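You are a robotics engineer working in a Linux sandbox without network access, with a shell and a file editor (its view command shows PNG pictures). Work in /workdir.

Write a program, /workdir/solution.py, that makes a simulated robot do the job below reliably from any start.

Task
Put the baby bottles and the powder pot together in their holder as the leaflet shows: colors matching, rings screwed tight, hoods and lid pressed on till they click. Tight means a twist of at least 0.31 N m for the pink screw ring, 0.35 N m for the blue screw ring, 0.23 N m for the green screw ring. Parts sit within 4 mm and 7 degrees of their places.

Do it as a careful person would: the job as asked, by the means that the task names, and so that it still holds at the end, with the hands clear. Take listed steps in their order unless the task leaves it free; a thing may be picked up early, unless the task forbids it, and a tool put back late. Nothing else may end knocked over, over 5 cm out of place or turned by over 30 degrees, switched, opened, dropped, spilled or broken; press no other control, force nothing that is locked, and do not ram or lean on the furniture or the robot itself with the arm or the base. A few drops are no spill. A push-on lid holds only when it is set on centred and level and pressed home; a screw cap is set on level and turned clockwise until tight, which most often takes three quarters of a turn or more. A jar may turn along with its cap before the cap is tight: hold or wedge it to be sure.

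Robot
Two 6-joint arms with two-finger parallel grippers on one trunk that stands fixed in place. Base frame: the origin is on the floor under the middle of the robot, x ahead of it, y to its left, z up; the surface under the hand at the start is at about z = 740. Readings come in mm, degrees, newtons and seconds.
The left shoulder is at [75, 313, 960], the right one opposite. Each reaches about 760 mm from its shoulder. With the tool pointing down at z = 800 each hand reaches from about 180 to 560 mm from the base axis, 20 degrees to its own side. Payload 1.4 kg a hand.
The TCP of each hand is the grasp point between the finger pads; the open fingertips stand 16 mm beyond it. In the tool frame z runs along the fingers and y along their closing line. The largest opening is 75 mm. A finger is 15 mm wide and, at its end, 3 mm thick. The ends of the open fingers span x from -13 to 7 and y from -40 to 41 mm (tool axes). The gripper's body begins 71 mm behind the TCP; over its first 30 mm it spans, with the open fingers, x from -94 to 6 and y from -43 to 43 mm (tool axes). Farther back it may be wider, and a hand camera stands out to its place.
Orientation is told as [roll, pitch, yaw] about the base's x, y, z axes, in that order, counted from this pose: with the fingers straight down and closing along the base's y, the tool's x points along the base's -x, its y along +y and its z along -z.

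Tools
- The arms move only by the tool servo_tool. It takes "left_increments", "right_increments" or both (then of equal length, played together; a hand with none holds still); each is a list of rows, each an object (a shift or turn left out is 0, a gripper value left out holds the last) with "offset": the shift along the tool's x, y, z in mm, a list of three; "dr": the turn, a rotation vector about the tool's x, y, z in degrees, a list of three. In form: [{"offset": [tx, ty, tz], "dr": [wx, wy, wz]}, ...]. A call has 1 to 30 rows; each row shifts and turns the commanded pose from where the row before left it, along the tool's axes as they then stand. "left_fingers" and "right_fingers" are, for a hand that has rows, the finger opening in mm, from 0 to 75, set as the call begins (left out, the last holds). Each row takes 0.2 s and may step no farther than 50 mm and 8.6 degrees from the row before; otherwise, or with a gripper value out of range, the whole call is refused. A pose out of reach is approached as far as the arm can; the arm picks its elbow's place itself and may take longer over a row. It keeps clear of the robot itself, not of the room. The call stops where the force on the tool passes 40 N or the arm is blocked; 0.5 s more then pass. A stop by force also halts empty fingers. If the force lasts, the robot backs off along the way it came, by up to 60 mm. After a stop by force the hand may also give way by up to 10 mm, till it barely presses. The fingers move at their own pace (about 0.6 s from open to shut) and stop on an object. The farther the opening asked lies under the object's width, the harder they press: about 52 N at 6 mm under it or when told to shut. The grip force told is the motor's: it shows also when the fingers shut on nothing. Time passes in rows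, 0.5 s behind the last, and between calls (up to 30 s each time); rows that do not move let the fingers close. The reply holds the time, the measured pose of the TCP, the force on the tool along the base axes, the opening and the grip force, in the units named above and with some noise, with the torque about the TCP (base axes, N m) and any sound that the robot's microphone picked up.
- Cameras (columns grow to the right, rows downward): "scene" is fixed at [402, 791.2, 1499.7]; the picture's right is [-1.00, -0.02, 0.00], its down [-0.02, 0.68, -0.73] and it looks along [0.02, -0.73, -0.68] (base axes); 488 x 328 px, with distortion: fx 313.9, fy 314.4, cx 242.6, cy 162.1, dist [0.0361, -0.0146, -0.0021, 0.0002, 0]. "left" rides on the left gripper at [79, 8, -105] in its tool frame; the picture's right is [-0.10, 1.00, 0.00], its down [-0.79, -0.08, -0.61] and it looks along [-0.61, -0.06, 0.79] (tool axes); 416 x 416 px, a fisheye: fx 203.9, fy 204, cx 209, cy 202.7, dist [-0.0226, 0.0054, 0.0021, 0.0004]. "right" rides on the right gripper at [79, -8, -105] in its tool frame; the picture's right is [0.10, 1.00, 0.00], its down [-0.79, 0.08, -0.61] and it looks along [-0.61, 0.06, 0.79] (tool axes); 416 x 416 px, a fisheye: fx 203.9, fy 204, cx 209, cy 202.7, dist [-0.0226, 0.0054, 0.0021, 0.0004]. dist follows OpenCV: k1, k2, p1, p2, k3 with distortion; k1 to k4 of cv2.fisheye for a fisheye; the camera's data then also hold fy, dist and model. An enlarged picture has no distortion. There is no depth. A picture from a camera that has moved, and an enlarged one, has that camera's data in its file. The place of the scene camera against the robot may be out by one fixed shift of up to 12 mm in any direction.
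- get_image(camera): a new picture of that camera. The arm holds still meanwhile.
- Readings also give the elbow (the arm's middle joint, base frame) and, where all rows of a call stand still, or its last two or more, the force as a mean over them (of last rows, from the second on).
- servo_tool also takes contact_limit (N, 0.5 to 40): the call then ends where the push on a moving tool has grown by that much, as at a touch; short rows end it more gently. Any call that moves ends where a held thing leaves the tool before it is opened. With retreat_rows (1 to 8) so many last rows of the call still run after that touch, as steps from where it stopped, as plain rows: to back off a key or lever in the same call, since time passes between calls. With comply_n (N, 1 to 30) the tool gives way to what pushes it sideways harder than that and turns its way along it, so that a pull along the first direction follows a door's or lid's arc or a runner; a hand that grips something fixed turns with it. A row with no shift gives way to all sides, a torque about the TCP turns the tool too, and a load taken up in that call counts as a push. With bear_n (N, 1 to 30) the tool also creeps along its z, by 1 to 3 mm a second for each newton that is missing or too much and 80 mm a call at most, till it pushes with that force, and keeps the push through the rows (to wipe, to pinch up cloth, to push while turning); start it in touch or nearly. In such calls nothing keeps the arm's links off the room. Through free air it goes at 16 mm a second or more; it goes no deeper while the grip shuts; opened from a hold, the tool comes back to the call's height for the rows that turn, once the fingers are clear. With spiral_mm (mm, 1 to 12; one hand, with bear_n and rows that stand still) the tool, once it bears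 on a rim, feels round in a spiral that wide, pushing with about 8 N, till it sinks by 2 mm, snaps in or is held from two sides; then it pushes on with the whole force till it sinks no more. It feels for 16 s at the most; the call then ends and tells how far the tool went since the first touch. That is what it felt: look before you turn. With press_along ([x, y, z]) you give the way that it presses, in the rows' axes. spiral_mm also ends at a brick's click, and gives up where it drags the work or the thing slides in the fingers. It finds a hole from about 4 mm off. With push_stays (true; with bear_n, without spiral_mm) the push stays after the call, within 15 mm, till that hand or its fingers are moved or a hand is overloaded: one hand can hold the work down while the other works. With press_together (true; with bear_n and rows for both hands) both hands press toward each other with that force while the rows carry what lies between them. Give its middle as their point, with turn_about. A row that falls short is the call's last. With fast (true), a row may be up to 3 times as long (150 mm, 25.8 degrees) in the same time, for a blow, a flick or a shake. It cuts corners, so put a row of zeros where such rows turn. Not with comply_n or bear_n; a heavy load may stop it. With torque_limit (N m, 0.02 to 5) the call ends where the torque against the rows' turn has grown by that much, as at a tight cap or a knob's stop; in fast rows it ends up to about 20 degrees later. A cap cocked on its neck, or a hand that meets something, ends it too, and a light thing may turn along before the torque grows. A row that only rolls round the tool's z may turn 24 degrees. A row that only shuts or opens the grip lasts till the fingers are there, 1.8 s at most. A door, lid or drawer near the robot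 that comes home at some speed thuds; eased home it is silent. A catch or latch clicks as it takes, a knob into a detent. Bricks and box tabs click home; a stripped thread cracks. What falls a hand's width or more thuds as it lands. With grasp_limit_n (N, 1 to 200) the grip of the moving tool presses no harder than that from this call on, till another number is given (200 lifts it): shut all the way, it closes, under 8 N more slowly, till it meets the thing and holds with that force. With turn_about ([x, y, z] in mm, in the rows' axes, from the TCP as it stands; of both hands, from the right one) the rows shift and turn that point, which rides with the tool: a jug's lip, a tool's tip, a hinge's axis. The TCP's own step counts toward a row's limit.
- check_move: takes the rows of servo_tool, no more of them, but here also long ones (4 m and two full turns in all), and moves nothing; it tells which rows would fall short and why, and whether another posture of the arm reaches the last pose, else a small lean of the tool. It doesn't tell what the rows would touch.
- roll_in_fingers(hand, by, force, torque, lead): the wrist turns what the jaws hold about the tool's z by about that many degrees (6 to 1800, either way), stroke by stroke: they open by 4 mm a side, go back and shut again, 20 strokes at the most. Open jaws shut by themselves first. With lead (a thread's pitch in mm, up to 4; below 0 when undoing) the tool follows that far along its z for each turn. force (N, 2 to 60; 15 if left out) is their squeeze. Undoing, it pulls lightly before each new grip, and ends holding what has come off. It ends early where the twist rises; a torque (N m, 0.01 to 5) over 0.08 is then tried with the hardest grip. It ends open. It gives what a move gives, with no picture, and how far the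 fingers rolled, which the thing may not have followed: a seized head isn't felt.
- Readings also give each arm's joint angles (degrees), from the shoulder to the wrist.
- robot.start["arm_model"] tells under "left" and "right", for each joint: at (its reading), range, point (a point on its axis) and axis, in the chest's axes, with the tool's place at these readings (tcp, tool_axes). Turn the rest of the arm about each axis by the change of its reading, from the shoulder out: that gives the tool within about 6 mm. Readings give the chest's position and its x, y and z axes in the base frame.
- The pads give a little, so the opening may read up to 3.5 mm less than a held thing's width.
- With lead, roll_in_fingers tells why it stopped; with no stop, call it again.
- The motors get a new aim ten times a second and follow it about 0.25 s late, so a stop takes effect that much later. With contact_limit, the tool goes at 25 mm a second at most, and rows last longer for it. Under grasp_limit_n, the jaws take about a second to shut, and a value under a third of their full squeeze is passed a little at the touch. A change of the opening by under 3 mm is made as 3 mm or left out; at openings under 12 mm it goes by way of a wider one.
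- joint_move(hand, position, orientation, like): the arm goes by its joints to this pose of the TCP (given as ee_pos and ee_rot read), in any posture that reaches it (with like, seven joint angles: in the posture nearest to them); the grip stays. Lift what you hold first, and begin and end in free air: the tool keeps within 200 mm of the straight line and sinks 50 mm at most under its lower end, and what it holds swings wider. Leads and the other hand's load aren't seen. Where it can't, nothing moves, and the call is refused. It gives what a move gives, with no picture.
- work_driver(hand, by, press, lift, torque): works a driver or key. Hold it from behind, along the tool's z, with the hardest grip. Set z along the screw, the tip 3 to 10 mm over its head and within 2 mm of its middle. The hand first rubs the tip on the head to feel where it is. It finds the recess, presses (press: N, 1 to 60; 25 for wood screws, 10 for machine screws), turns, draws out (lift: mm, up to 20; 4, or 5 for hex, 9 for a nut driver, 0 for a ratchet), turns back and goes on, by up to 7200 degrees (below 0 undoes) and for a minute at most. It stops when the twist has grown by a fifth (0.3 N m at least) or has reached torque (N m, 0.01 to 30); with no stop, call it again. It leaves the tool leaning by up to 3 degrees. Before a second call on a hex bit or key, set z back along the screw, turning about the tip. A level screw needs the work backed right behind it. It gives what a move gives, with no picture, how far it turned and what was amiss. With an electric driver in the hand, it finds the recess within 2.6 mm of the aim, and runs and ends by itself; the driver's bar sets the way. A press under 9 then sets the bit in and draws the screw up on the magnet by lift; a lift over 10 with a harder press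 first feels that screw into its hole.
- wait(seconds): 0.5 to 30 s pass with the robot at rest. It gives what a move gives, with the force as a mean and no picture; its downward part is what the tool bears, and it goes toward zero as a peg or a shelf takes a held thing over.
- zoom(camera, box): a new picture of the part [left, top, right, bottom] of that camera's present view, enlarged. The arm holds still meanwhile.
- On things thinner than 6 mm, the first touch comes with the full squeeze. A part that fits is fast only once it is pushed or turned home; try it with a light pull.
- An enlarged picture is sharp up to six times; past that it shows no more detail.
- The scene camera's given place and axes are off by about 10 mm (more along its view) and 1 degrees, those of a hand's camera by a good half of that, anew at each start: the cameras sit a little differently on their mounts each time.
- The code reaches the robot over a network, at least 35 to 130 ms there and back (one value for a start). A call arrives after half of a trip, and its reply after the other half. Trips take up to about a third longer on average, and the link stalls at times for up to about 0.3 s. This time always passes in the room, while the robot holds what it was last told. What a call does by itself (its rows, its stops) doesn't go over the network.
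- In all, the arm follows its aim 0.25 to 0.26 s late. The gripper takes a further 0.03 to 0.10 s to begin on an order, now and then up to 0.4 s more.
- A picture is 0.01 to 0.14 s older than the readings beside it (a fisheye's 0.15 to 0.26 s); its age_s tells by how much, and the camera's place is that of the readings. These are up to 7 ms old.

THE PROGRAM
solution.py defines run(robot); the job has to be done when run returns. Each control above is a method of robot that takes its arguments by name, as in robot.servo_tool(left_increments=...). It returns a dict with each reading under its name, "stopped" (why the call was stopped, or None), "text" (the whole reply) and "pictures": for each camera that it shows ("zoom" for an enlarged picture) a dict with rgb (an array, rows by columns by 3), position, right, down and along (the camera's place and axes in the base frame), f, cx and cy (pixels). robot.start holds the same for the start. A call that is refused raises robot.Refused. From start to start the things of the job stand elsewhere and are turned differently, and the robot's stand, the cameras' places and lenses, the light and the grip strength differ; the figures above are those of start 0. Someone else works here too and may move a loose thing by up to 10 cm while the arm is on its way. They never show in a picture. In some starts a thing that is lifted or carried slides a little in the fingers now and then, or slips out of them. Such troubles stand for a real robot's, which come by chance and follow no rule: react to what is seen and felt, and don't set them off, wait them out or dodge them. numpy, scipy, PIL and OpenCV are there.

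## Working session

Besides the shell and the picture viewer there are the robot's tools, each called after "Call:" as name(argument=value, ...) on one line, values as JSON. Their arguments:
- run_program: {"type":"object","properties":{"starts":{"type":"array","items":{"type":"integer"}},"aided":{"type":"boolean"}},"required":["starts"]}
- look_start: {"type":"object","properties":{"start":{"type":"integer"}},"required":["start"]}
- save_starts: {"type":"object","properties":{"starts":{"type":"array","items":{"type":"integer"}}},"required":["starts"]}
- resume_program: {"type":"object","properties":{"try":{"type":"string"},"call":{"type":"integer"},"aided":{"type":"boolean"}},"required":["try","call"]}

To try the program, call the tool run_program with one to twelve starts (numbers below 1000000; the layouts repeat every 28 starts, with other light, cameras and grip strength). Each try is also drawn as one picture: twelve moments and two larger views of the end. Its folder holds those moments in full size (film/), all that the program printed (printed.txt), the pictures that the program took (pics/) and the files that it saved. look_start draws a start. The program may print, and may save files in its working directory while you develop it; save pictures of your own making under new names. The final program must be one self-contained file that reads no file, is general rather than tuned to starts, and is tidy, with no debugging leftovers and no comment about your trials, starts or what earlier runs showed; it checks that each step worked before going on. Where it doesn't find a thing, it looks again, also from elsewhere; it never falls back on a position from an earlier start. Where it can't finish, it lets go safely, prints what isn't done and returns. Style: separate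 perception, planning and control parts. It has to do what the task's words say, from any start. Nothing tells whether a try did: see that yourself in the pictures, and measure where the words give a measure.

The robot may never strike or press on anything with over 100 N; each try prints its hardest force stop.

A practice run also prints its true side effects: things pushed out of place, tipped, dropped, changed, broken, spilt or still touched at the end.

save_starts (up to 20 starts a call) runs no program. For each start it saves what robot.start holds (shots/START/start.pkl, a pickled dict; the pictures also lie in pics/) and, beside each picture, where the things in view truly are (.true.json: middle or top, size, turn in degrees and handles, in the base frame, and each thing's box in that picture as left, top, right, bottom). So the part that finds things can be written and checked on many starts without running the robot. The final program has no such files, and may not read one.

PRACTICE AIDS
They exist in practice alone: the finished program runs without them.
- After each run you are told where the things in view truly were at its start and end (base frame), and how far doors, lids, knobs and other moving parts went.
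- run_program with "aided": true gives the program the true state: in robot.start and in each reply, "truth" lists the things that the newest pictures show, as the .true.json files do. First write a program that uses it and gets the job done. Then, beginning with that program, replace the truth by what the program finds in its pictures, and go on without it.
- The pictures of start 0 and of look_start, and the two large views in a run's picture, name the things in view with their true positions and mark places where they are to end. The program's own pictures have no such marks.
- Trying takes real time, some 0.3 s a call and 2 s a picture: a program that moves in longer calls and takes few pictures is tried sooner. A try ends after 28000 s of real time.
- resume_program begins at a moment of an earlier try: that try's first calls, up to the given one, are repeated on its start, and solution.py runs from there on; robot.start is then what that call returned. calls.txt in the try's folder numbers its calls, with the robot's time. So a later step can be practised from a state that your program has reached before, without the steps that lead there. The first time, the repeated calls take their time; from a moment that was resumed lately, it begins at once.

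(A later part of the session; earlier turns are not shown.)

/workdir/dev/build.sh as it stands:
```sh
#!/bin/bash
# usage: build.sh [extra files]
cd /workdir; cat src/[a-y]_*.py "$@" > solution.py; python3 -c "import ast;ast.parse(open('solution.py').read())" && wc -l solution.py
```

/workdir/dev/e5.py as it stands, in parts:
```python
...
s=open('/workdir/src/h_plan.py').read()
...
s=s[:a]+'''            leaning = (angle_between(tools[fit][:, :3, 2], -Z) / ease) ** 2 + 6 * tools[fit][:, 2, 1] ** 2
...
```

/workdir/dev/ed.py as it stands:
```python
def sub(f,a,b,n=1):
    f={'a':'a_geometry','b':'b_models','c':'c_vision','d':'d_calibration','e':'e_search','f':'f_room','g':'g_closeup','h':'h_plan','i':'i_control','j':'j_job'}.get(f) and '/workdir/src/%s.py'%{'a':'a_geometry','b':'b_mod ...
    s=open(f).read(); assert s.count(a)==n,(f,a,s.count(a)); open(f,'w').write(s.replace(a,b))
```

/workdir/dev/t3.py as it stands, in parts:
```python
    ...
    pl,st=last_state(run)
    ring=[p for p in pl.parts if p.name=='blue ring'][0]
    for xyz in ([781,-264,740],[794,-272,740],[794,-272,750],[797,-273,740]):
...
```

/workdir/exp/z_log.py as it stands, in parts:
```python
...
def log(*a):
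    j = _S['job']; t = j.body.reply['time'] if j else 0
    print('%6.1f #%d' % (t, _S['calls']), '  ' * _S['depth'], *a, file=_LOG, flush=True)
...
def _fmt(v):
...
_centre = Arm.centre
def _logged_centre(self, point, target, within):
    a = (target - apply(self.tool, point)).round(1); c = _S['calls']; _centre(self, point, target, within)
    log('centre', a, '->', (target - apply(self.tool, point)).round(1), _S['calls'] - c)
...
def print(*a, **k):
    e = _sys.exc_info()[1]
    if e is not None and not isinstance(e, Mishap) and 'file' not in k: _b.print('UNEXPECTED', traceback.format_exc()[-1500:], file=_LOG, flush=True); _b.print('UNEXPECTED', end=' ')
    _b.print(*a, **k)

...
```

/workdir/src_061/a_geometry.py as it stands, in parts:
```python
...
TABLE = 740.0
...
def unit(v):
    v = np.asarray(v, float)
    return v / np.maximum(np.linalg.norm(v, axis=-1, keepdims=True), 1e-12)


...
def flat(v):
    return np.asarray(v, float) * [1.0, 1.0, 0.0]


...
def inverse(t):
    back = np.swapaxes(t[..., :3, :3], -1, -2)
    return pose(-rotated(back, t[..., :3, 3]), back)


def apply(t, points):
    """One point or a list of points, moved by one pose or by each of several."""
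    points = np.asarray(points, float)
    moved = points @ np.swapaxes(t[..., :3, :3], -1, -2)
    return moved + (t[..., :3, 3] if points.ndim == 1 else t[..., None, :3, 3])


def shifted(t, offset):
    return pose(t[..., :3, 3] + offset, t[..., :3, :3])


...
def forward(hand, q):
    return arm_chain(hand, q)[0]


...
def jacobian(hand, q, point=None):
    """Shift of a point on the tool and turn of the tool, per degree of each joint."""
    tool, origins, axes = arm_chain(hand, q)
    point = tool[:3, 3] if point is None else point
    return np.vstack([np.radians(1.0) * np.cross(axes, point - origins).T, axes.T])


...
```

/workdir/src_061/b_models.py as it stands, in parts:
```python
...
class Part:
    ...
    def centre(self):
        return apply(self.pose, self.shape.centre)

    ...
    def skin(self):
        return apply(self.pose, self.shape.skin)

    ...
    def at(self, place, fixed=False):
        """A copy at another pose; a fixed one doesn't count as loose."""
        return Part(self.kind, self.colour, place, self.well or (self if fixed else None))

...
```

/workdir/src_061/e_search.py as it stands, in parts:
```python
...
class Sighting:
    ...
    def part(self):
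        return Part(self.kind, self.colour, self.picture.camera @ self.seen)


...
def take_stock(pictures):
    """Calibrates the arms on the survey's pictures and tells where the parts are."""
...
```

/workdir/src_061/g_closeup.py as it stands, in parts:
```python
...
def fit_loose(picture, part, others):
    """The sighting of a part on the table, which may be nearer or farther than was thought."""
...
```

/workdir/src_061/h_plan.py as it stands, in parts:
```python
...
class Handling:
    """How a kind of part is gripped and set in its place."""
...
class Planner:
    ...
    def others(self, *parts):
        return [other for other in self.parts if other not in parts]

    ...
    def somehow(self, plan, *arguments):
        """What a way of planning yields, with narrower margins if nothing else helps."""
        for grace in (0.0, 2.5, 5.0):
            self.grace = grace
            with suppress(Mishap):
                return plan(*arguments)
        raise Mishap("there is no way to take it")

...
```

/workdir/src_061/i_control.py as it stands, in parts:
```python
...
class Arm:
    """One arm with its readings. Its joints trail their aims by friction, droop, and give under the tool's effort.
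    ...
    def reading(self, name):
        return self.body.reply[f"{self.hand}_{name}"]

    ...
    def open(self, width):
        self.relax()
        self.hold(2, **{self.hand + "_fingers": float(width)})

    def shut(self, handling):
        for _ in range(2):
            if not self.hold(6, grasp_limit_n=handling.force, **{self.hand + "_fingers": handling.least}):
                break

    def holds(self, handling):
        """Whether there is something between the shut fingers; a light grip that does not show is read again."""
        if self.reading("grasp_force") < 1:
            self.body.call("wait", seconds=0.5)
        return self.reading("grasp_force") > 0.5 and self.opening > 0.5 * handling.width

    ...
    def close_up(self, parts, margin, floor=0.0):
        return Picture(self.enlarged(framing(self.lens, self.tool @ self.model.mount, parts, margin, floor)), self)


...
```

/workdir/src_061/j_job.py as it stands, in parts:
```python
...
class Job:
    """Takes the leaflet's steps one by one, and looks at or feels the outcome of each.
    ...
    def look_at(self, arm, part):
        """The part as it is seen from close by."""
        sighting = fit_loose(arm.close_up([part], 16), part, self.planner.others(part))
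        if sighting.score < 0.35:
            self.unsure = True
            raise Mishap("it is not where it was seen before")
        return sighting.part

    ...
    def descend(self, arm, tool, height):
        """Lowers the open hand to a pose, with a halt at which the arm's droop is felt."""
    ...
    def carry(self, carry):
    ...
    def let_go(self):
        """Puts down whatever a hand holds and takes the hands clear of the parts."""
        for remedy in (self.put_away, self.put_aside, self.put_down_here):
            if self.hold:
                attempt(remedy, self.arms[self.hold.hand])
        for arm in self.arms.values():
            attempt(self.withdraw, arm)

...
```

```bash
cd /workdir/dev; cat > e1.py <<'E'
from ed import sub
sub('g', '''    """The part's pose, put on the table if it is seen in it or barely over it."""
    gap = part.skin[:, 2].min() - TABLE
    return shifted(part.pose, -gap * Z) if gap < 4 else part.pose
''', '''    """The part's pose, put on the table unless it is seen well over it; a stretched arm sags and sees all too high."""
    gap = part.skin[:, 2].min() - TABLE
    return shifted(part.pose, -gap * Z) if gap < 16 else part.pose
''')
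sub('h', '''Handling(18.0, 12.5, 13.8, 43.0, 58, 25, 0.0, 0, 0, 0.0, 45)]''', '''Handling(18.0, 12.5, 16.0, 43.0, 58, 25, 0.0, 0, 0, 0.0, 45, ((-60, 57.5),))]''')
sub('i', '''    def centre(self, point, target, within):
        """Brings a point in tool axes over a target with the wrist's joints, which have the least friction."""
        before = np.inf
        for _ in range(4):
            miss = (target - apply(self.tool, point))[:2]
''', '''    def centre(self, point, target, within, plane=np.array([X, Y])):
        """Lines a point in tool axes up with a target by the wrist's joints, which have the least friction."""
        before = np.inf
        for _ in range(4):
            miss = plane @ (target - apply(self.tool, point))
''')
sub('i', '''            slope = jacobian(self.hand, self.q, apply(forward(self.hand, self.q), point))[:2, 3:5]
''', '''            slope = plane @ jacobian(self.hand, self.q, apply(forward(self.hand, self.q), point))[:3, 3:5]
''')
sub('j', '''    def look_at(self, arm, part):
        """The part as it is seen from close by."""
        sighting = fit_loose(arm.close_up([part], 16), part, self.planner.others(part))
''', '''    def look_at(self, arm, part, guess):
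        """The part as it is seen from close by."""
        sighting = fit_loose(arm.close_up([guess], 16), guess, self.planner.others(part))
''')
sub('j', '''        seen = self.look_at(arm, part)
''', '''        seen = self.look_at(arm, part, part)
''')
sub('j', '''        self.descend(arm, tool, height)
        place =''', '''        self.descend(arm, tool, height)
        for _ in range(2 if arm.q[2] < 36 else 0):   # the readings of a stretched arm are least true
            seen = self.look_at(arm, part, seen)
            tool = seen.frame @ carry.grasp
            arm.centre(np.zeros(3), tool[:3, 3], 1.5, tool[:3, :2].T)
        place =''')
E
PYTHONPATH=. python3 e1.py; cd ..; sed -i 's/def _logged_centre(self, point, target, within):/def _logged_centre(self, point, target, within, *more):/; s/_centre(self, point, target, within)$/_centre(self, point, target, within, *more)/' exp/z_log.py; grep -n "_centre" exp/z_log.py
cat > exp/z_far.py <<'E'

def run(robot):
    job = Job(robot); _S['job'] = job; job.take_stock(); pl = job.planner
    ring = max((p for p in job.parts if p.kind == 'ring'), key=lambda p: p.centre[0])
    def looked(self, handling):
        for tag in ('open', 'shut'):
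            if tag == 'shut': self.shut(handling)
            guess = ring.at(shifted(ring.pose, 8 * Z))
            pic = self.close_up([guess], 25); s = fit_loose(pic, guess, [])
            corner = apply(self.tool, [7.5, 0, 15]) - s.part.foot
            log('FAR', tag, _fmt(pic), _fmt(s), 'foot in tool', apply(inverse(self.tool), s.part.foot).round(1), 'corner height %.1f radial %.1f' % (corner[2], corner @ unit(flat(self.tool[:3, 2]))), 'w', self.opening, 'q', self.q, 'F', self.reading('ft_force'))
        if self.holds(handling): return True
        self.open(handling.opening); return False
    Arm.grip = looked
    for _ in range(5):
        try:
            job.carry(pl.somehow(pl.next_carry, ring, 0))
        except Mishap as m: print(m); job.let_go()
        if ring.centre[0] < 700: break
E
dev/build.sh exp/z_log.py exp/zz.py exp/z_far.py; grep -n "follow_part\|grounded" src/*.py
```

```text
121:_centre = Arm.centre
122:def _logged_centre(self, point, target, within, *more):
123:    a = (target - apply(self.tool, point)).round(1); c = _S['calls']; _centre(self, point, target, within, *more)
125:Arm.centre = _logged_centre
3056 solution.py
src/g_closeup.py:23:def grounded(part):
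src/g_closeup.py:128:def follow_part(picture, part, others):
src/g_closeup.py:141:    place = shifted(found.pose, -gap / sight[2] * sight) if vague and 4 < gap < 25 else grounded(found)
src/g_closeup.py:153:            follow_part(picture, part, [p for p in parts if p is not part])
src/j_job.py:94:            part.pose = grounded(part)
src/j_job.py:114:            self.parts.append(part.at(grounded(part)))
src/j_job.py:259:        shift_all(self.planner.moving_with(part), grounded(seen) @ inverse(part.pose))
```

```bash
cd /workdir/dev; cat > e1.py <<'E'
from ed import sub
sub('g', '''if gap < 16 else part.pose''', '''if gap < (16 if part.loose else 4) else part.pose''')
E
PYTHONPATH=. python3 e1.py; cd ..; dev/build.sh exp/z_log.py exp/zz.py exp/z_far.py
```

```text
3056 solution.py
```

Call:
run_program(starts=[123,95,67,39,11,151,179,207], aided=true)

```text
start 123: the program ran to its end; ended at 165 s after 87 calls; force stops 0; side effects: none; picture: runs/063_start123/film.png
truly, at the start (base frame, mm): bottle holder middle [566.0, 30.0, 757.0], turned -91.0 degrees; pink baby bottle middle [720.0, 413.0, 796.0], turned 9.0 degrees; vent tube middle [671.0, -362.0, 752.0], turned -117.0 degrees; rubber teat middle [424.0, -233.0, 758.0], turned -31.0 degrees; blue baby bottle middle [441.0, 161.0, 796.0], turned -152.0 degrees; vent tube middle [411.0, -403.0, 752.0], turned 109.0 degrees; rubber teat middle [414.0, -171.0, 758.0], turned 66.0 degrees; green baby bottle middle [672.0, 246.0, 796.0], turned 60.0 degrees; vent tube middle [471.0, -59.0, 752.0], turned 17.0 degrees; rubber teat middle [494.0, -405.0, 758.0], turned 123.0 degrees; milk powder pot middle [731.0, 114.0, 770.0], turned -175.0 degrees; pink screw ring middle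 [391.0, 64.0, 751.0], turned 150.0 degrees; pink bottle hood middle [443.0, 386.0, 762.0], turned 2.0 degrees; blue screw ring middle [781.0, -265.0, 751.0], turned 176.0 degrees; blue bottle hood middle [542.0, 300.0, 762.0], turned -42.0 degrees; green screw ring middle [517.0, -206.0, 751.0], turned 48.0 degrees
truly, at the end (base frame, mm): bottle holder middle [566.0, 30.0, 757.0], turned -91.0 degrees; pink baby bottle middle [720.0, 413.0, 796.0], turned 9.0 degrees; vent tube middle [696.0, -362.0, 752.0], turned -176.0 degrees; rubber teat middle [424.0, -233.0, 758.0], turned -31.0 degrees; blue baby bottle middle [441.0, 161.0, 796.0], turned -152.0 degrees; rubber teat middle [414.0, -171.0, 758.0], turned 66.0 degrees; green baby bottle middle [672.0, 246.0, 796.0], turned 60.0 degrees; vent tube middle [471.0, -59.0, 752.0], turned 17.0 degrees; milk powder pot middle [731.0, 114.0, 770.0], turned -175.0 degrees; pink screw ring middle [391.0, 64.0, 751.0], turned 150.0 degrees; pink bottle hood middle [443.0, 386.0, 762.0], turned 2.0 degrees; blue screw ring middle [799.0, -263.0, 751.0], turned -179.0 degrees; blue bottle hood middle [542.0, 300.0, 762.0], turned -42.0 degrees; green screw ring middle [517.0, -206.0, 751.0], turned 48.0 degrees; green bottle hood middle [396.0, -46.0, 762.0], turned -98.0 degrees; pot lid middle [602.0, 401.0, 746.0], turned 54.0 degrees
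the hand does not get to it
the hand does not get to it
the fingers did not get hold of it

start 95: the program ran to its end; ended at 118 s after 67 calls; force stops 0; side effects: none; picture: runs/063_start95/film.png
truly, at the start (base frame, mm): bottle holder middle [566.0, 30.0, 757.0], turned -91.0 degrees; pink baby bottle middle [720.0, 413.0, 796.0], turned 9.0 degrees; vent tube middle [671.0, -362.0, 752.0], turned -117.0 degrees; rubber teat middle [424.0, -233.0, 758.0], turned -31.0 degrees; blue baby bottle middle [441.0, 161.0, 796.0], turned -152.0 degrees; vent tube middle [411.0, -403.0, 752.0], turned 109.0 degrees; rubber teat middle [414.0, -171.0, 758.0], turned 66.0 degrees; green baby bottle middle [672.0, 246.0, 796.0], turned 60.0 degrees; vent tube middle [471.0, -59.0, 752.0], turned 17.0 degrees; rubber teat middle [494.0, -405.0, 758.0], turned 123.0 degrees; milk powder pot middle [731.0, 114.0, 770.0], turned -175.0 degrees; pink screw ring middle [391.0, 64.0, 751.0], turned 150.0 degrees; pink bottle hood middle [443.0, 386.0, 762.0], turned 2.0 degrees; blue screw ring middle [781.0, -265.0, 751.0], turned 176.0 degrees; blue bottle hood middle [542.0, 300.0, 762.0], turned -42.0 degrees; green screw ring middle [517.0, -206.0, 751.0], turned 48.0 degrees
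truly, at the end (base frame, mm): bottle holder middle [566.0, 30.0, 757.0], turned -91.0 degrees; pink baby bottle middle [720.0, 413.0, 796.0], turned 9.0 degrees; vent tube middle [671.0, -362.0, 752.0], turned -117.0 degrees; rubber teat middle [424.0, -233.0, 758.0], turned -31.0 degrees; blue baby bottle middle [441.0, 161.0, 796.0], turned -152.0 degrees; vent tube middle [411.0, -403.0, 752.0], turned 109.0 degrees; rubber teat middle [414.0, -171.0, 758.0], turned 66.0 degrees; green baby bottle middle [672.0, 246.0, 796.0], turned 60.0 degrees; vent tube middle [471.0, -59.0, 752.0], turned 17.0 degrees; rubber teat middle [494.0, -405.0, 758.0], turned 123.0 degrees; milk powder pot middle [731.0, 114.0, 770.0], turned -175.0 degrees; pink screw ring middle [391.0, 64.0, 751.0], turned 150.0 degrees; pink bottle hood middle [443.0, 386.0, 762.0], turned 2.0 degrees; blue screw ring middle [457.0, 92.0, 751.0], turned -169.0 degrees; blue bottle hood middle [542.0, 300.0, 762.0], turned -42.0 degrees; green screw ring middle [517.0, -206.0, 751.0], turned 48.0 degrees

start 67: the program ran to its end; ended at 123 s after 69 calls; force stops 0; side effects: none; picture: runs/063_start67/film.png
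truly, at the start (base frame, mm): bottle holder middle [566.0, 30.0, 757.0], turned -91.0 degrees; pink baby bottle middle [720.0, 413.0, 796.0], turned 9.0 degrees; vent tube middle [671.0, -362.0, 752.0], turned -117.0 degrees; rubber teat middle [424.0, -233.0, 758.0], turned -31.0 degrees; blue baby bottle middle [441.0, 161.0, 796.0], turned -152.0 degrees; vent tube middle [411.0, -403.0, 752.0], turned 109.0 degrees; rubber teat middle [414.0, -171.0, 758.0], turned 66.0 degrees; green baby bottle middle [672.0, 246.0, 796.0], turned 60.0 degrees; vent tube middle [471.0, -59.0, 752.0], turned 17.0 degrees; rubber teat middle [494.0, -405.0, 758.0], turned 123.0 degrees; milk powder pot middle [731.0, 114.0, 770.0], turned -175.0 degrees; pink screw ring middle [391.0, 64.0, 751.0], turned 150.0 degrees; pink bottle hood middle [443.0, 386.0, 762.0], turned 2.0 degrees; blue screw ring middle [781.0, -265.0, 751.0], turned 176.0 degrees; blue bottle hood middle [542.0, 300.0, 762.0], turned -42.0 degrees; green screw ring middle [517.0, -206.0, 751.0], turned 48.0 degrees
truly, at the end (base frame, mm): bottle holder middle [566.0, 30.0, 757.0], turned -91.0 degrees; pink baby bottle middle [720.0, 413.0, 796.0], turned 9.0 degrees; vent tube middle [674.0, -362.0, 752.0], turned -154.0 degrees; rubber teat middle [424.0, -233.0, 758.0], turned -31.0 degrees; blue baby bottle middle [441.0, 161.0, 796.0], turned -152.0 degrees; vent tube middle [411.0, -403.0, 752.0], turned 109.0 degrees; rubber teat middle [414.0, -171.0, 758.0], turned 66.0 degrees; green baby bottle middle [672.0, 246.0, 796.0], turned 60.0 degrees; vent tube middle [471.0, -59.0, 752.0], turned 17.0 degrees; rubber teat middle [494.0, -405.0, 758.0], turned 123.0 degrees; milk powder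 pot middle [731.0, 114.0, 770.0], turned -175.0 degrees; pink screw ring middle [391.0, 64.0, 751.0], turned 150.0 degrees; pink bottle hood middle [443.0, 386.0, 762.0], turned 2.0 degrees; blue screw ring middle [455.0, 93.0, 751.0], turned -158.0 degrees; blue bottle hood middle [542.0, 300.0, 762.0], turned -42.0 degrees; green screw ring middle [517.0, -206.0, 751.0], turned 48.0 degrees

start 39: the program ran to its end; ended at 112 s after 66 calls; force stops 0; side effects: none; picture: runs/063_start39/film.png
truly, at the start (base frame, mm): bottle holder middle [566.0, 30.0, 757.0], turned -91.0 degrees; pink baby bottle middle [720.0, 413.0, 796.0], turned 9.0 degrees; vent tube middle [671.0, -362.0, 752.0], turned -117.0 degrees; rubber teat middle [424.0, -233.0, 758.0], turned -31.0 degrees; blue baby bottle middle [441.0, 161.0, 796.0], turned -152.0 degrees; vent tube middle [411.0, -403.0, 752.0], turned 109.0 degrees; rubber teat middle [414.0, -171.0, 758.0], turned 66.0 degrees; green baby bottle middle [672.0, 246.0, 796.0], turned 60.0 degrees; vent tube middle [471.0, -59.0, 752.0], turned 17.0 degrees; rubber teat middle [494.0, -405.0, 758.0], turned 123.0 degrees; milk powder pot middle [731.0, 114.0, 770.0], turned -175.0 degrees; pink screw ring middle [391.0, 64.0, 751.0], turned 150.0 degrees; pink bottle hood middle [443.0, 386.0, 762.0], turned 2.0 degrees; blue screw ring middle [781.0, -265.0, 751.0], turned 176.0 degrees; blue bottle hood middle [542.0, 300.0, 762.0], turned -42.0 degrees; green screw ring middle [517.0, -206.0, 751.0], turned 48.0 degrees
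truly, at the end (base frame, mm): bottle holder middle [566.0, 30.0, 757.0], turned -91.0 degrees; pink baby bottle middle [720.0, 413.0, 796.0], turned 9.0 degrees; vent tube middle [671.0, -362.0, 752.0], turned -117.0 degrees; rubber teat middle [424.0, -233.0, 758.0], turned -31.0 degrees; blue baby bottle middle [441.0, 161.0, 796.0], turned -152.0 degrees; vent tube middle [411.0, -403.0, 752.0], turned 109.0 degrees; rubber teat middle [414.0, -171.0, 758.0], turned 66.0 degrees; green baby bottle middle [672.0, 246.0, 796.0], turned 60.0 degrees; vent tube middle [471.0, -59.0, 752.0], turned 17.0 degrees; rubber teat middle [494.0, -405.0, 758.0], turned 123.0 degrees; milk powder pot middle [731.0, 114.0, 770.0], turned -175.0 degrees; pink screw ring middle [391.0, 64.0, 751.0], turned 150.0 degrees; pink bottle hood middle [443.0, 386.0, 762.0], turned 2.0 degrees; blue screw ring middle [461.0, 95.0, 751.0], turned 175.0 degrees; blue bottle hood middle [542.0, 300.0, 762.0], turned -42.0 degrees; green screw ring middle [517.0, -206.0, 751.0], turned 48.0 degrees

start 11: the program ran to its end; ended at 117 s after 64 calls; force stops 0; side effects: none; picture: runs/063_start11/film.png
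truly, at the start (base frame, mm): bottle holder middle [566.0, 30.0, 757.0], turned -91.0 degrees; pink baby bottle middle [720.0, 413.0, 796.0], turned 9.0 degrees; vent tube middle [671.0, -362.0, 752.0], turned -117.0 degrees; rubber teat middle [424.0, -233.0, 758.0], turned -31.0 degrees; blue baby bottle middle [441.0, 161.0, 796.0], turned -152.0 degrees; vent tube middle [412.0, -403.0, 752.0], turned 109.0 degrees; rubber teat middle [414.0, -171.0, 758.0], turned 66.0 degrees; green baby bottle middle [672.0, 247.0, 796.0], turned 60.0 degrees; vent tube middle [471.0, -59.0, 752.0], turned 17.0 degrees; rubber teat middle [494.0, -405.0, 758.0], turned 123.0 degrees; milk powder pot middle [731.0, 114.0, 770.0], turned -175.0 degrees; pink screw ring middle [391.0, 64.0, 751.0], turned 150.0 degrees; pink bottle hood middle [443.0, 386.0, 762.0], turned 2.0 degrees; blue screw ring middle [781.0, -264.0, 751.0], turned 176.0 degrees; blue bottle hood middle [541.0, 301.0, 762.0], turned -42.0 degrees; green screw ring middle [517.0, -206.0, 751.0], turned 48.0 degrees
truly, at the end (base frame, mm): bottle holder middle [566.0, 30.0, 757.0], turned -91.0 degrees; pink baby bottle middle [720.0, 413.0, 796.0], turned 9.0 degrees; vent tube middle [671.0, -362.0, 752.0], turned -117.0 degrees; rubber teat middle [424.0, -233.0, 758.0], turned -31.0 degrees; blue baby bottle middle [441.0, 161.0, 796.0], turned -152.0 degrees; vent tube middle [412.0, -403.0, 752.0], turned 109.0 degrees; rubber teat middle [414.0, -171.0, 758.0], turned 66.0 degrees; green baby bottle middle [672.0, 247.0, 796.0], turned 60.0 degrees; vent tube middle [471.0, -59.0, 752.0], turned 17.0 degrees; rubber teat middle [494.0, -405.0, 758.0], turned 123.0 degrees; milk powder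 pot middle [731.0, 114.0, 770.0], turned -175.0 degrees; pink screw ring middle [391.0, 64.0, 751.0], turned 150.0 degrees; pink bottle hood middle [443.0, 386.0, 762.0], turned 2.0 degrees; blue screw ring middle [456.0, 93.0, 751.0], turned -170.0 degrees; blue bottle hood middle [541.0, 301.0, 762.0], turned -42.0 degrees; green screw ring middle [517.0, -206.0, 751.0], turned 48.0 degrees

start 151: the program ran to its end; ended at 145 s after 80 calls; force stops 0; side effects: none; picture: runs/063_start151/film.png
truly, at the start (base frame, mm): bottle holder middle [566.0, 30.0, 757.0], turned -91.0 degrees; pink baby bottle middle [720.0, 413.0, 796.0], turned 9.0 degrees; vent tube middle [671.0, -362.0, 752.0], turned -117.0 degrees; rubber teat middle [424.0, -233.0, 758.0], turned -31.0 degrees; blue baby bottle middle [441.0, 161.0, 796.0], turned -152.0 degrees; vent tube middle [411.0, -403.0, 752.0], turned 109.0 degrees; rubber teat middle [414.0, -171.0, 758.0], turned 66.0 degrees; green baby bottle middle [672.0, 246.0, 796.0], turned 60.0 degrees; vent tube middle [471.0, -59.0, 752.0], turned 17.0 degrees; rubber teat middle [494.0, -405.0, 758.0], turned 123.0 degrees; milk powder pot middle [731.0, 114.0, 770.0], turned -175.0 degrees; pink screw ring middle [391.0, 64.0, 751.0], turned 150.0 degrees; pink bottle hood middle [443.0, 386.0, 762.0], turned 2.0 degrees; blue screw ring middle [781.0, -265.0, 751.0], turned 176.0 degrees; blue bottle hood middle [542.0, 300.0, 762.0], turned -42.0 degrees; green screw ring middle [517.0, -206.0, 751.0], turned 48.0 degrees
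truly, at the end (base frame, mm): bottle holder middle [566.0, 30.0, 757.0], turned -91.0 degrees; pink baby bottle middle [720.0, 413.0, 796.0], turned 9.0 degrees; vent tube middle [705.0, -356.0, 752.0], turned 176.0 degrees; rubber teat middle [424.0, -233.0, 758.0], turned -31.0 degrees; blue baby bottle middle [441.0, 161.0, 796.0], turned -152.0 degrees; vent tube middle [411.0, -403.0, 752.0], turned 109.0 degrees; rubber teat middle [414.0, -171.0, 758.0], turned 66.0 degrees; green baby bottle middle [672.0, 246.0, 796.0], turned 60.0 degrees; vent tube middle [471.0, -59.0, 752.0], turned 17.0 degrees; rubber teat middle [494.0, -405.0, 758.0], turned 123.0 degrees; milk powder pot middle [731.0, 114.0, 770.0], turned -175.0 degrees; pink screw ring middle [391.0, 64.0, 751.0], turned 150.0 degrees; pink bottle hood middle [443.0, 386.0, 762.0], turned 2.0 degrees; blue screw ring middle [457.0, 89.0, 751.0], turned -159.0 degrees; blue bottle hood middle [542.0, 300.0, 762.0], turned -42.0 degrees; green screw ring middle [517.0, -206.0, 751.0], turned 48.0 degrees
the hand does not get to it

start 179: the program ran to its end; ended at 165 s after 89 calls; force stops 0; side effects: none; picture: runs/063_start179/film.png
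truly, at the start (base frame, mm): bottle holder middle [566.0, 30.0, 757.0], turned -91.0 degrees; pink baby bottle middle [720.0, 413.0, 796.0], turned 9.0 degrees; vent tube middle [671.0, -362.0, 752.0], turned -117.0 degrees; rubber teat middle [424.0, -233.0, 758.0], turned -31.0 degrees; blue baby bottle middle [441.0, 161.0, 796.0], turned -152.0 degrees; vent tube middle [411.0, -403.0, 752.0], turned 109.0 degrees; rubber teat middle [414.0, -171.0, 758.0], turned 66.0 degrees; green baby bottle middle [672.0, 246.0, 796.0], turned 60.0 degrees; vent tube middle [471.0, -59.0, 752.0], turned 17.0 degrees; rubber teat middle [494.0, -405.0, 758.0], turned 123.0 degrees; milk powder pot middle [731.0, 114.0, 770.0], turned -175.0 degrees; pink screw ring middle [391.0, 64.0, 751.0], turned 150.0 degrees; pink bottle hood middle [443.0, 386.0, 762.0], turned 2.0 degrees; blue screw ring middle [781.0, -265.0, 751.0], turned 176.0 degrees; blue bottle hood middle [542.0, 300.0, 762.0], turned -42.0 degrees; green screw ring middle [517.0, -206.0, 751.0], turned 48.0 degrees
truly, at the end (base frame, mm): bottle holder middle [566.0, 30.0, 757.0], turned -91.0 degrees; pink baby bottle middle [720.0, 413.0, 796.0], turned 9.0 degrees; vent tube middle [685.0, -361.0, 752.0], turned -170.0 degrees; rubber teat middle [424.0, -233.0, 758.0], turned -31.0 degrees; blue baby bottle middle [441.0, 161.0, 796.0], turned -152.0 degrees; vent tube middle [411.0, -403.0, 752.0], turned 109.0 degrees; rubber teat middle [414.0, -171.0, 758.0], turned 66.0 degrees; green baby bottle middle [672.0, 246.0, 796.0], turned 60.0 degrees; vent tube middle [471.0, -59.0, 752.0], turned 17.0 degrees; rubber teat middle [494.0, -405.0, 758.0], turned 123.0 degrees; milk powder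 pot middle [731.0, 114.0, 770.0], turned -175.0 degrees; pink screw ring middle [391.0, 64.0, 751.0], turned 150.0 degrees; pink bottle hood middle [443.0, 386.0, 762.0], turned 2.0 degrees; blue screw ring middle [456.0, 88.0, 751.0], turned -160.0 degrees; blue bottle hood middle [542.0, 300.0, 762.0], turned -42.0 degrees; green screw ring middle [517.0, -206.0, 751.0], turned 48.0 degrees
the hand does not get to it
the hand does not get to it
withdraw: the right arm was stopped

start 207: the program ran to its end; ended at 162 s after 87 calls; force stops 0; side effects: none; picture: runs/063_start207/film.png
truly, at the start (base frame, mm): bottle holder middle [566.0, 30.0, 757.0], turned -91.0 degrees; pink baby bottle middle [720.0, 413.0, 796.0], turned 9.0 degrees; vent tube middle [671.0, -362.0, 752.0], turned -117.0 degrees; rubber teat middle [424.0, -233.0, 758.0], turned -31.0 degrees; blue baby bottle middle [441.0, 161.0, 796.0], turned -152.0 degrees; vent tube middle [412.0, -403.0, 752.0], turned 109.0 degrees; rubber teat middle [414.0, -171.0, 758.0], turned 66.0 degrees; green baby bottle middle [672.0, 247.0, 796.0], turned 60.0 degrees; vent tube middle [471.0, -59.0, 752.0], turned 17.0 degrees; rubber teat middle [494.0, -405.0, 758.0], turned 123.0 degrees; milk powder pot middle [731.0, 114.0, 770.0], turned -175.0 degrees; pink screw ring middle [391.0, 64.0, 751.0], turned 150.0 degrees; pink bottle hood middle [443.0, 386.0, 762.0], turned 2.0 degrees; blue screw ring middle [781.0, -264.0, 751.0], turned 176.0 degrees; blue bottle hood middle [541.0, 301.0, 762.0], turned -42.0 degrees; green screw ring middle [517.0, -206.0, 751.0], turned 48.0 degrees
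truly, at the end (base frame, mm): bottle holder middle [566.0, 30.0, 757.0], turned -91.0 degrees; pink baby bottle middle [720.0, 413.0, 796.0], turned 9.0 degrees; vent tube middle [685.0, -361.0, 752.0], turned -170.0 degrees; rubber teat middle [424.0, -233.0, 758.0], turned -31.0 degrees; blue baby bottle middle [441.0, 161.0, 796.0], turned -152.0 degrees; vent tube middle [412.0, -403.0, 752.0], turned 109.0 degrees; rubber teat middle [414.0, -171.0, 758.0], turned 66.0 degrees; green baby bottle middle [672.0, 247.0, 796.0], turned 60.0 degrees; vent tube middle [471.0, -59.0, 752.0], turned 17.0 degrees; rubber teat middle [494.0, -405.0, 758.0], turned 123.0 degrees; milk powder pot middle [731.0, 114.0, 770.0], turned -175.0 degrees; pink screw ring middle [391.0, 64.0, 751.0], turned 150.0 degrees; pink bottle hood middle [443.0, 386.0, 762.0], turned 2.0 degrees; blue screw ring middle [458.0, 90.0, 751.0], turned -161.0 degrees; blue bottle hood middle [541.0, 301.0, 762.0], turned -42.0 degrees; green screw ring middle [517.0, -206.0, 751.0], turned 48.0 degrees
the hand does not get to it
the hand does not get to it
```

```bash
cd /workdir; for s in 123 179 207 151 67 95 39 11; do echo "== $s"; grep -E "FAR|DESC|take R|take ->|centre|SHORT|MISHAP" runs/063_start$s/log.txt | cut -c1-230 | sed 's/Sight//; s/blue ring//g; s/  */ /g'; done
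```

```text
== 123
 43.6 #39 take R Carry(right @[ 782.3 -263.2 755. ]/0 SPARE lean 55 -> rest [410. 270. 755.] lean 55 cost 10.2)
 79.8 #43 take -> False 
 79.8 #43 take R Carry(right @[ 795.4 -273. 755. ]/0 SPARE lean 58 -> rest [454. 94. 755.] lean 58 cost 13.0)
 102.4 #53 DESC [ 9.5 2.5 32.2] q3 26 droop [ 0.2 2.3 0.8 0.6 -0. 0.1] calls 6 grace 2.5
 102.4 #53 MISHAP the hand does not get to it
 104.3 #54 take R Carry(right @[ 794. -271. 755.]/0 SPARE lean 58 -> rest [454. 94. 755.] lean 58 cost 12.1)
 126.4 #64 DESC [12.3 3.1 35.8] q3 22 droop [-0. 2.3 1.7 1.2 0. -0.1] calls 6 grace 2.5
 126.4 #64 MISHAP the hand does not get to it
 128.3 #65 take R Carry(right @[ 795.3 -273.5 755. ]/0 SPARE lean 58 -> rest [454. 94. 755.] lean 58 cost 12.8)
 142.7 #73 DESC [-1.2 1. -2.8] q3 28 droop [-0.1 0.6 -2.2 1.1 -0. -0.1] calls 5 grace 2.5
 144.6 #75 centre [4. 0.5 1.2] -> [-1. -0.4 -6.1] 1
 148.1 #78 centre [-2.7 0. -5.9] -> [12.7 1.9 9.1] 2
 148.1 #79 FAR open pic32 0.42 @[ 791.6 -274.7 766.4]/0 foot in tool [ 3.5 -3.3 27.2] corner height 4.1 radial -12.2 w 58.1 q [ 3.3 85. 26.5 12. 94.5 7.4] F [-5.7, 0.1, 1.1]
 153.0 #81 FAR shut pic33 0.84 @[ 813.8 -270.1 764.6]/0 foot in tool [-2.9 0.1 47.3] corner height 10.6 radial -32.2 w 0.0 q [ 3.4 85.6 24.5 12.9 94.4 7.3] F [-2.1, 1.5, 1.1]
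 156.2 #83 MISHAP the fingers did not get hold of it
 157.8 #84 take R Carry(right @[ 793.8 -271.4 755. ]/0 SPARE lean 58 -> rest [454. 94. 755.] lean 58 cost 11.8)
 164.3 #87 take -> False 
== 179
 42.5 #39 take R Carry(right @[ 781.4 -264.6 755. ]/0 SPARE lean 55 -> rest [411. 270. 755.] lean 55 cost 10.0)
 78.6 #43 take -> False 
 78.6 #43 take R Carry(right @[ 791.5 -271.1 755. ]/0 SPARE lean 58 -> rest [455. 94. 755.] lean 58 cost 10.3)
 100.9 #52 DESC [10.8 3.3 35.5] q3 29 droop [ 0.1 2.3 2.3 0.5 -0.1 -0. ] calls 6 grace 2.5
 100.9 #52 MISHAP the hand does not get to it
 102.7 #53 take R Carry(right @[ 793. -271.9 755. ]/0 SPARE lean 58 -> rest [455. 94. 755.] lean 58 cost 10.6)
 124.1 #62 DESC [10.6 2. 34.7] q3 27 droop [-0. 2.3 2.3 1. -0.1 -0. ] calls 6 grace 2.5
 124.1 #62 MISHAP the hand does not get to it
 125.9 #63 SHORT {'right': array([-0.1, 3. , 4. , 0.7, 0. , -0.1])} {'right': array([ 3.5, 81.3, 28. , 12.8, 94.7, 6.9])}
 125.9 #63 take R Carry(right @[ 794.1 -271.6 755. ]/0 SPARE lean 58 -> rest [455. 94. 755.] lean 58 cost 11.4)
 140.1 #71 DESC [ 0.1 1.1 -2.7] q3 26 droop [-0.2 0.2 0.7 -0.4 -0.1 -0. ] calls 4 grace 2.5
 140.1 #72 centre [-0.9 1.3 0.9] -> [-0.9 1.3 0.9] 0
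 145.2 #76 centre [-0.3 1.4 1.5] -> [-2.1 -0.2 1.1] 3
 145.2 #77 FAR open pic32 0.85 @[ 794.4 -272.1 762.9]/0 foot in tool [21.5 -0.5 22.3] corner height 15.8 radial 1.1 w 57.9 q [ 3. 85.5 27.1 5.5 93.6 6.8] F [1.1, -0.9, 1.3]
 147.9 #79 FAR shut pic33 0.87 @[ 794.3 -271.2 762.9]/0 foot in tool [21.9 0.4 22.3] corner height 16.0 radial 1.3 w 43.1 q [ 3. 85.4 27.3 5.3 93.6 6.8] F [3.0, 0.1, 1.5]
 149.6 #80 take -> True 
== 207
 43.5 #39 take R Carry(right @[ 781.4 -262.9 755. ]/0 SPARE lean 55 -> rest [411. 270. 755.] lean 55 cost 9.5)
 79.9 #43 take -> False 
 79.9 #43 take R Carry(right @[ 794.9 -271.9 755. ]/0 SPARE lean 58 -> rest [455. 94. 755.] lean 58 cost 12.2)
 104.0 #54 DESC [10.7 -0.2 37.4] q3 21 droop [-0. 2.3 0.7 0.8 0.1 0. ] calls 7 grace 2.5
 104.0 #54 MISHAP the hand does not get to it
 105.8 #55 take R Carry(right @[ 796.5 -272.8 755. ]/0 SPARE lean 58 -> rest [455. 94. 755.] lean 58 cost 14.0)
 126.8 #64 DESC [ 9.9 1.2 33.8] q3 29 droop [-0.2 2.3 0.9 2. 0.1 0. ] calls 6 grace 2.5
 126.8 #64 MISHAP the hand does not get to it
 128.6 #65 take R Carry(right @[ 793.9 -273.7 755. ]/0 SPARE lean 58 -> rest [455. 94. 755.] lean 58 cost 11.1)
 140.3 #71 DESC [-1.6 -1.9 -0.5] q3 28 droop [-0.1 -0.6 0.2 0.2 -0.2 0. ] calls 3 grace 2.5
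 142.0 #73 centre [2.2 3. 0.1] -> [1.4 0.3 0.2] 1
 142.0 #74 centre [ 0.8 -0.1 -0.4] -> [ 0.8 -0.1 -0.4] 0
 142.0 #75 FAR open pic32 0.86 @[ 795.8 -272.6 763.1]/0 foot in tool [19.9 -0.5 26.9] corner height 16.9 radial -3.4 w 58.4 q [ 3.2 84.4 28.3 6.4 93.6 7.3] F [1.7, 0.8, -0.6]
 144.9 #77 FAR shut pic33 0.78 @[ 795.5 -271.4 763.6]/0 foot in tool [18.2 0.2 26. ] corner height 14.9 radial -3.6 w 42.8 q [ 3.1 84.3 28.9 6. 93.4 7.3] F [1.7, 0.8, 0.7]
 146.7 #78 take -> True 
== 151
 42.5 #39 take R Carry(right @[ 781.8 -263.5 755. ]/0 SPARE lean 55 -> rest [411. 270. 755.] lean 55 cost 10.6)
 78.6 #43 take -> False 
 78.6 #43 take R Carry(right @[ 793. -271.6 755. ]/0 SPARE lean 58 -> rest [455. 94. 755.] lean 58 cost 11.8)
 101.6 #53 DESC [14.5 -0. 41. ] q3 24 droop [0.1 1.2 1.2 0.3 0.1 0.1] calls 7 grace 2.5
 101.6 #53 MISHAP the hand does not get to it
 103.6 #54 take R Carry(right @[ 793.9 -272.4 755. ]/0 SPARE lean 58 -> rest [455. 94. 755.] lean 58 cost 12.4)
 117.9 #61 DESC [ 0.5 1.8 -2.6] q3 27 droop [ 0.2 0.5 0.6 -1. 0.1 -0.1] calls 4 grace 2.5
 119.7 #63 centre [-0.9 1.6 2.5] -> [-4.9 0.7 -2.5] 1
 124.6 #67 centre [-5.3 0.9 -2.6] -> [-7.2 0.1 -4. ] 3
 124.6 #68 FAR open pic30 0.82 @[ 794.4 -269.2 763.7]/0 foot in tool [26.9 -0.2 20.9] corner height 19.8 radial 4.7 w 57.4 q [ 3.4 86.1 26. 4.9 94.6 7. ] F [1.4, -0.2, -0.8]
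 127.3 #70 FAR shut pic31 0.83 @[ 794.2 -268.4 764. ]/0 foot in tool [25.4 0.6 21.5] corner height 18.7 radial 3.6 w 42.7 q [ 3.5 86.1 25.8 5.6 94.6 6.9] F [1.5, -0.2, 0.7]
 129.0 #71 take -> True 
== 67
 42.9 #39 take R Carry(right @[ 781.1 -262.7 755. ]/0 SPARE lean 55 -> rest [410. 270. 755.] lean 55 cost 9.9)
 79.2 #43 take -> False 
 79.2 #43 take R Carry(right @[ 792.1 -270.7 755. ]/0 SPARE lean 58 -> rest [454. 94. 755.] lean 58 cost 11.0)
 99.6 #52 DESC [ 1.6 1.7 -2.9] q3 27 droop [ 0.2 2.1 0.8 -0.5 -0.1 0.7] calls 6 grace 2.5
 102.9 #55 centre [-1.8 2.5 1.5] -> [-1.3 -0. 1.9] 2
 102.9 #56 centre [-1.6 0.3 1.2] -> [-1.6 0.3 1.2] 0
 102.9 #57 FAR open pic28 0.81 @[ 792.6 -267.5 761.4]/0 foot in tool [20.4 -0.1 23.3] corner height 15.3 radial -0.2 w 58.5 q [ 3.4 84.9 28.6 5. 93.9 7. ] F [-2.2, -0.7, 6.0]
 105.9 #59 FAR shut pic29 0.84 @[ 792.4 -266.9 761.4]/0 foot in tool [20.5 0.2 23.1] corner height 15.3 radial -0.0 w 43.3 q [ 3.4 84.9 28.6 5. 93.8 7. ] F [0.4, -0.9, 4.5]
 107.7 #60 take -> True 
== 95
 42.4 #39 take R Carry(right @[ 780.1 -263.7 755. ]/0 SPARE lean 55 -> rest [411. 270. 755.] lean 55 cost 8.6)
 78.5 #43 take -> False 
 78.5 #43 take R Carry(right @[ 790.8 -268.7 755. ]/0 SPARE lean 58 -> rest [455. 94. 755.] lean 58 cost 10.0)
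 90.7 #49 DESC [0.3 1.8 0.6] q3 27 droop [-0. 0.8 -0.6 0.3 0. 0.2] calls 3 grace 2.5
 92.3 #51 centre [ 2.3 -1.9 -1.2] -> [ 2.7 -1.1 2.3] 1
 95.6 #54 centre [ 1.2 -0.8 3.3] -> [ 0.8 -0.1 2.9] 2
 95.6 #55 FAR open pic28 0.83 @[ 793. -269.5 759.8]/0 foot in tool [18.5 0.7 24.4] corner height 14.4 radial -2.0 w 58.2 q [ 1.5 84.5 29.2 5.3 85.8 0.8] F [2.0, 0.0, 2.4]
 98.3 #57 FAR shut pic29 0.83 @[ 793.6 -270. 762.2]/0 foot in tool [19.1 0.7 24.2] corner height 14.7 radial -1.7 w 43.7 q [ 1.4 84.1 29.7 4.8 85.8 0.8] F [-2.7, -0.3, 1.2]
 100.0 #58 take -> True 
== 39
 42.3 #39 take R Carry(right @[ 779.7 -263.7 755. ]/0 SPARE lean 55 -> rest [410. 270. 755.] lean 55 cost 9.2)
 78.4 #43 take -> False 
 78.4 #43 take R Carry(right @[ 789.8 -269.7 755. ]/0 SPARE lean 58 -> rest [454. 94. 755.] lean 58 cost 10.0)
 92.5 #51 DESC [-1.4 1.6 0.8] q3 29 droop [-0.1 0. -0.6 0.8 -0. -0. ] calls 5 grace 2.5
 92.5 #52 centre [ 2. -0.8 -1. ] -> [ 2. -0.8 -1. ] 0
 92.5 #53 centre [ 2. -0.8 -1. ] -> [ 2. -0.8 -1. ] 0
 92.5 #54 FAR open pic28 0.80 @[ 791.8 -270.2 760.4]/0 foot in tool [19.9 -1.2 27.9] corner height 17.4 radial -4.0 w 58.1 q [ 1.3 83.8 29.5 6.4 84.5 0.5] F [-3.5, -0.5, -0.1]
 95.7 #56 FAR shut pic29 0.78 @[ 795. -268.7 761.7]/0 foot in tool [14.9 -0.1 29.2] corner height 14.0 radial -7.8 w 42.5 q [ 1.2 84.2 29.1 6.6 84.5 0.5] F [-2.9, 0.4, 0.3]
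 97.6 #57 take -> True 
== 11
 44.7 #39 take R Carry(right @[ 779.4 -261.9 755. ]/0 SPARE lean 55 -> rest [410. 270. 755.] lean 55 cost 9.1)
 81.1 #43 take -> False 
 81.1 #43 take R Carry(right @[ 790.9 -268.2 755. ]/0 SPARE lean 58 -> rest [454. 94. 755.] lean 58 cost 10.0)
 92.7 #48 DESC [-0.3 1.4 -1.3] q3 29 droop [-0. 0.8 -1.5 0.7 -0.1 -0. ] calls 2 grace 2.5
 94.6 #50 centre [ 2. -0.2 2.3] -> [ 0.6 -0.5 -1.1] 1
 94.6 #51 centre [ 0.8 -0.7 -0.9] -> [ 0.8 -0.7 -0.9] 0
 94.6 #52 FAR open pic28 0.79 @[ 794.2 -269.5 761.7]/0 foot in tool [20.8 -0.9 26.4] corner height 17.4 radial -2.5 w 58.0 q [ 1.3 84.7 28. 6.4 84.7 0.7] F [-1.4, 0.3, 0.5]
 97.7 #54 FAR shut pic29 0.84 @[ 794. -268.6 761.7]/0 foot in tool [22.6 0.2 25.5] corner height 18.4 radial -0.9 w 43.6 q [ 1.4 84.6 28.2 5.7 84.8 0.7] F [-1.4, 1.0, 0.8]
 99.5 #55 take -> True 
```

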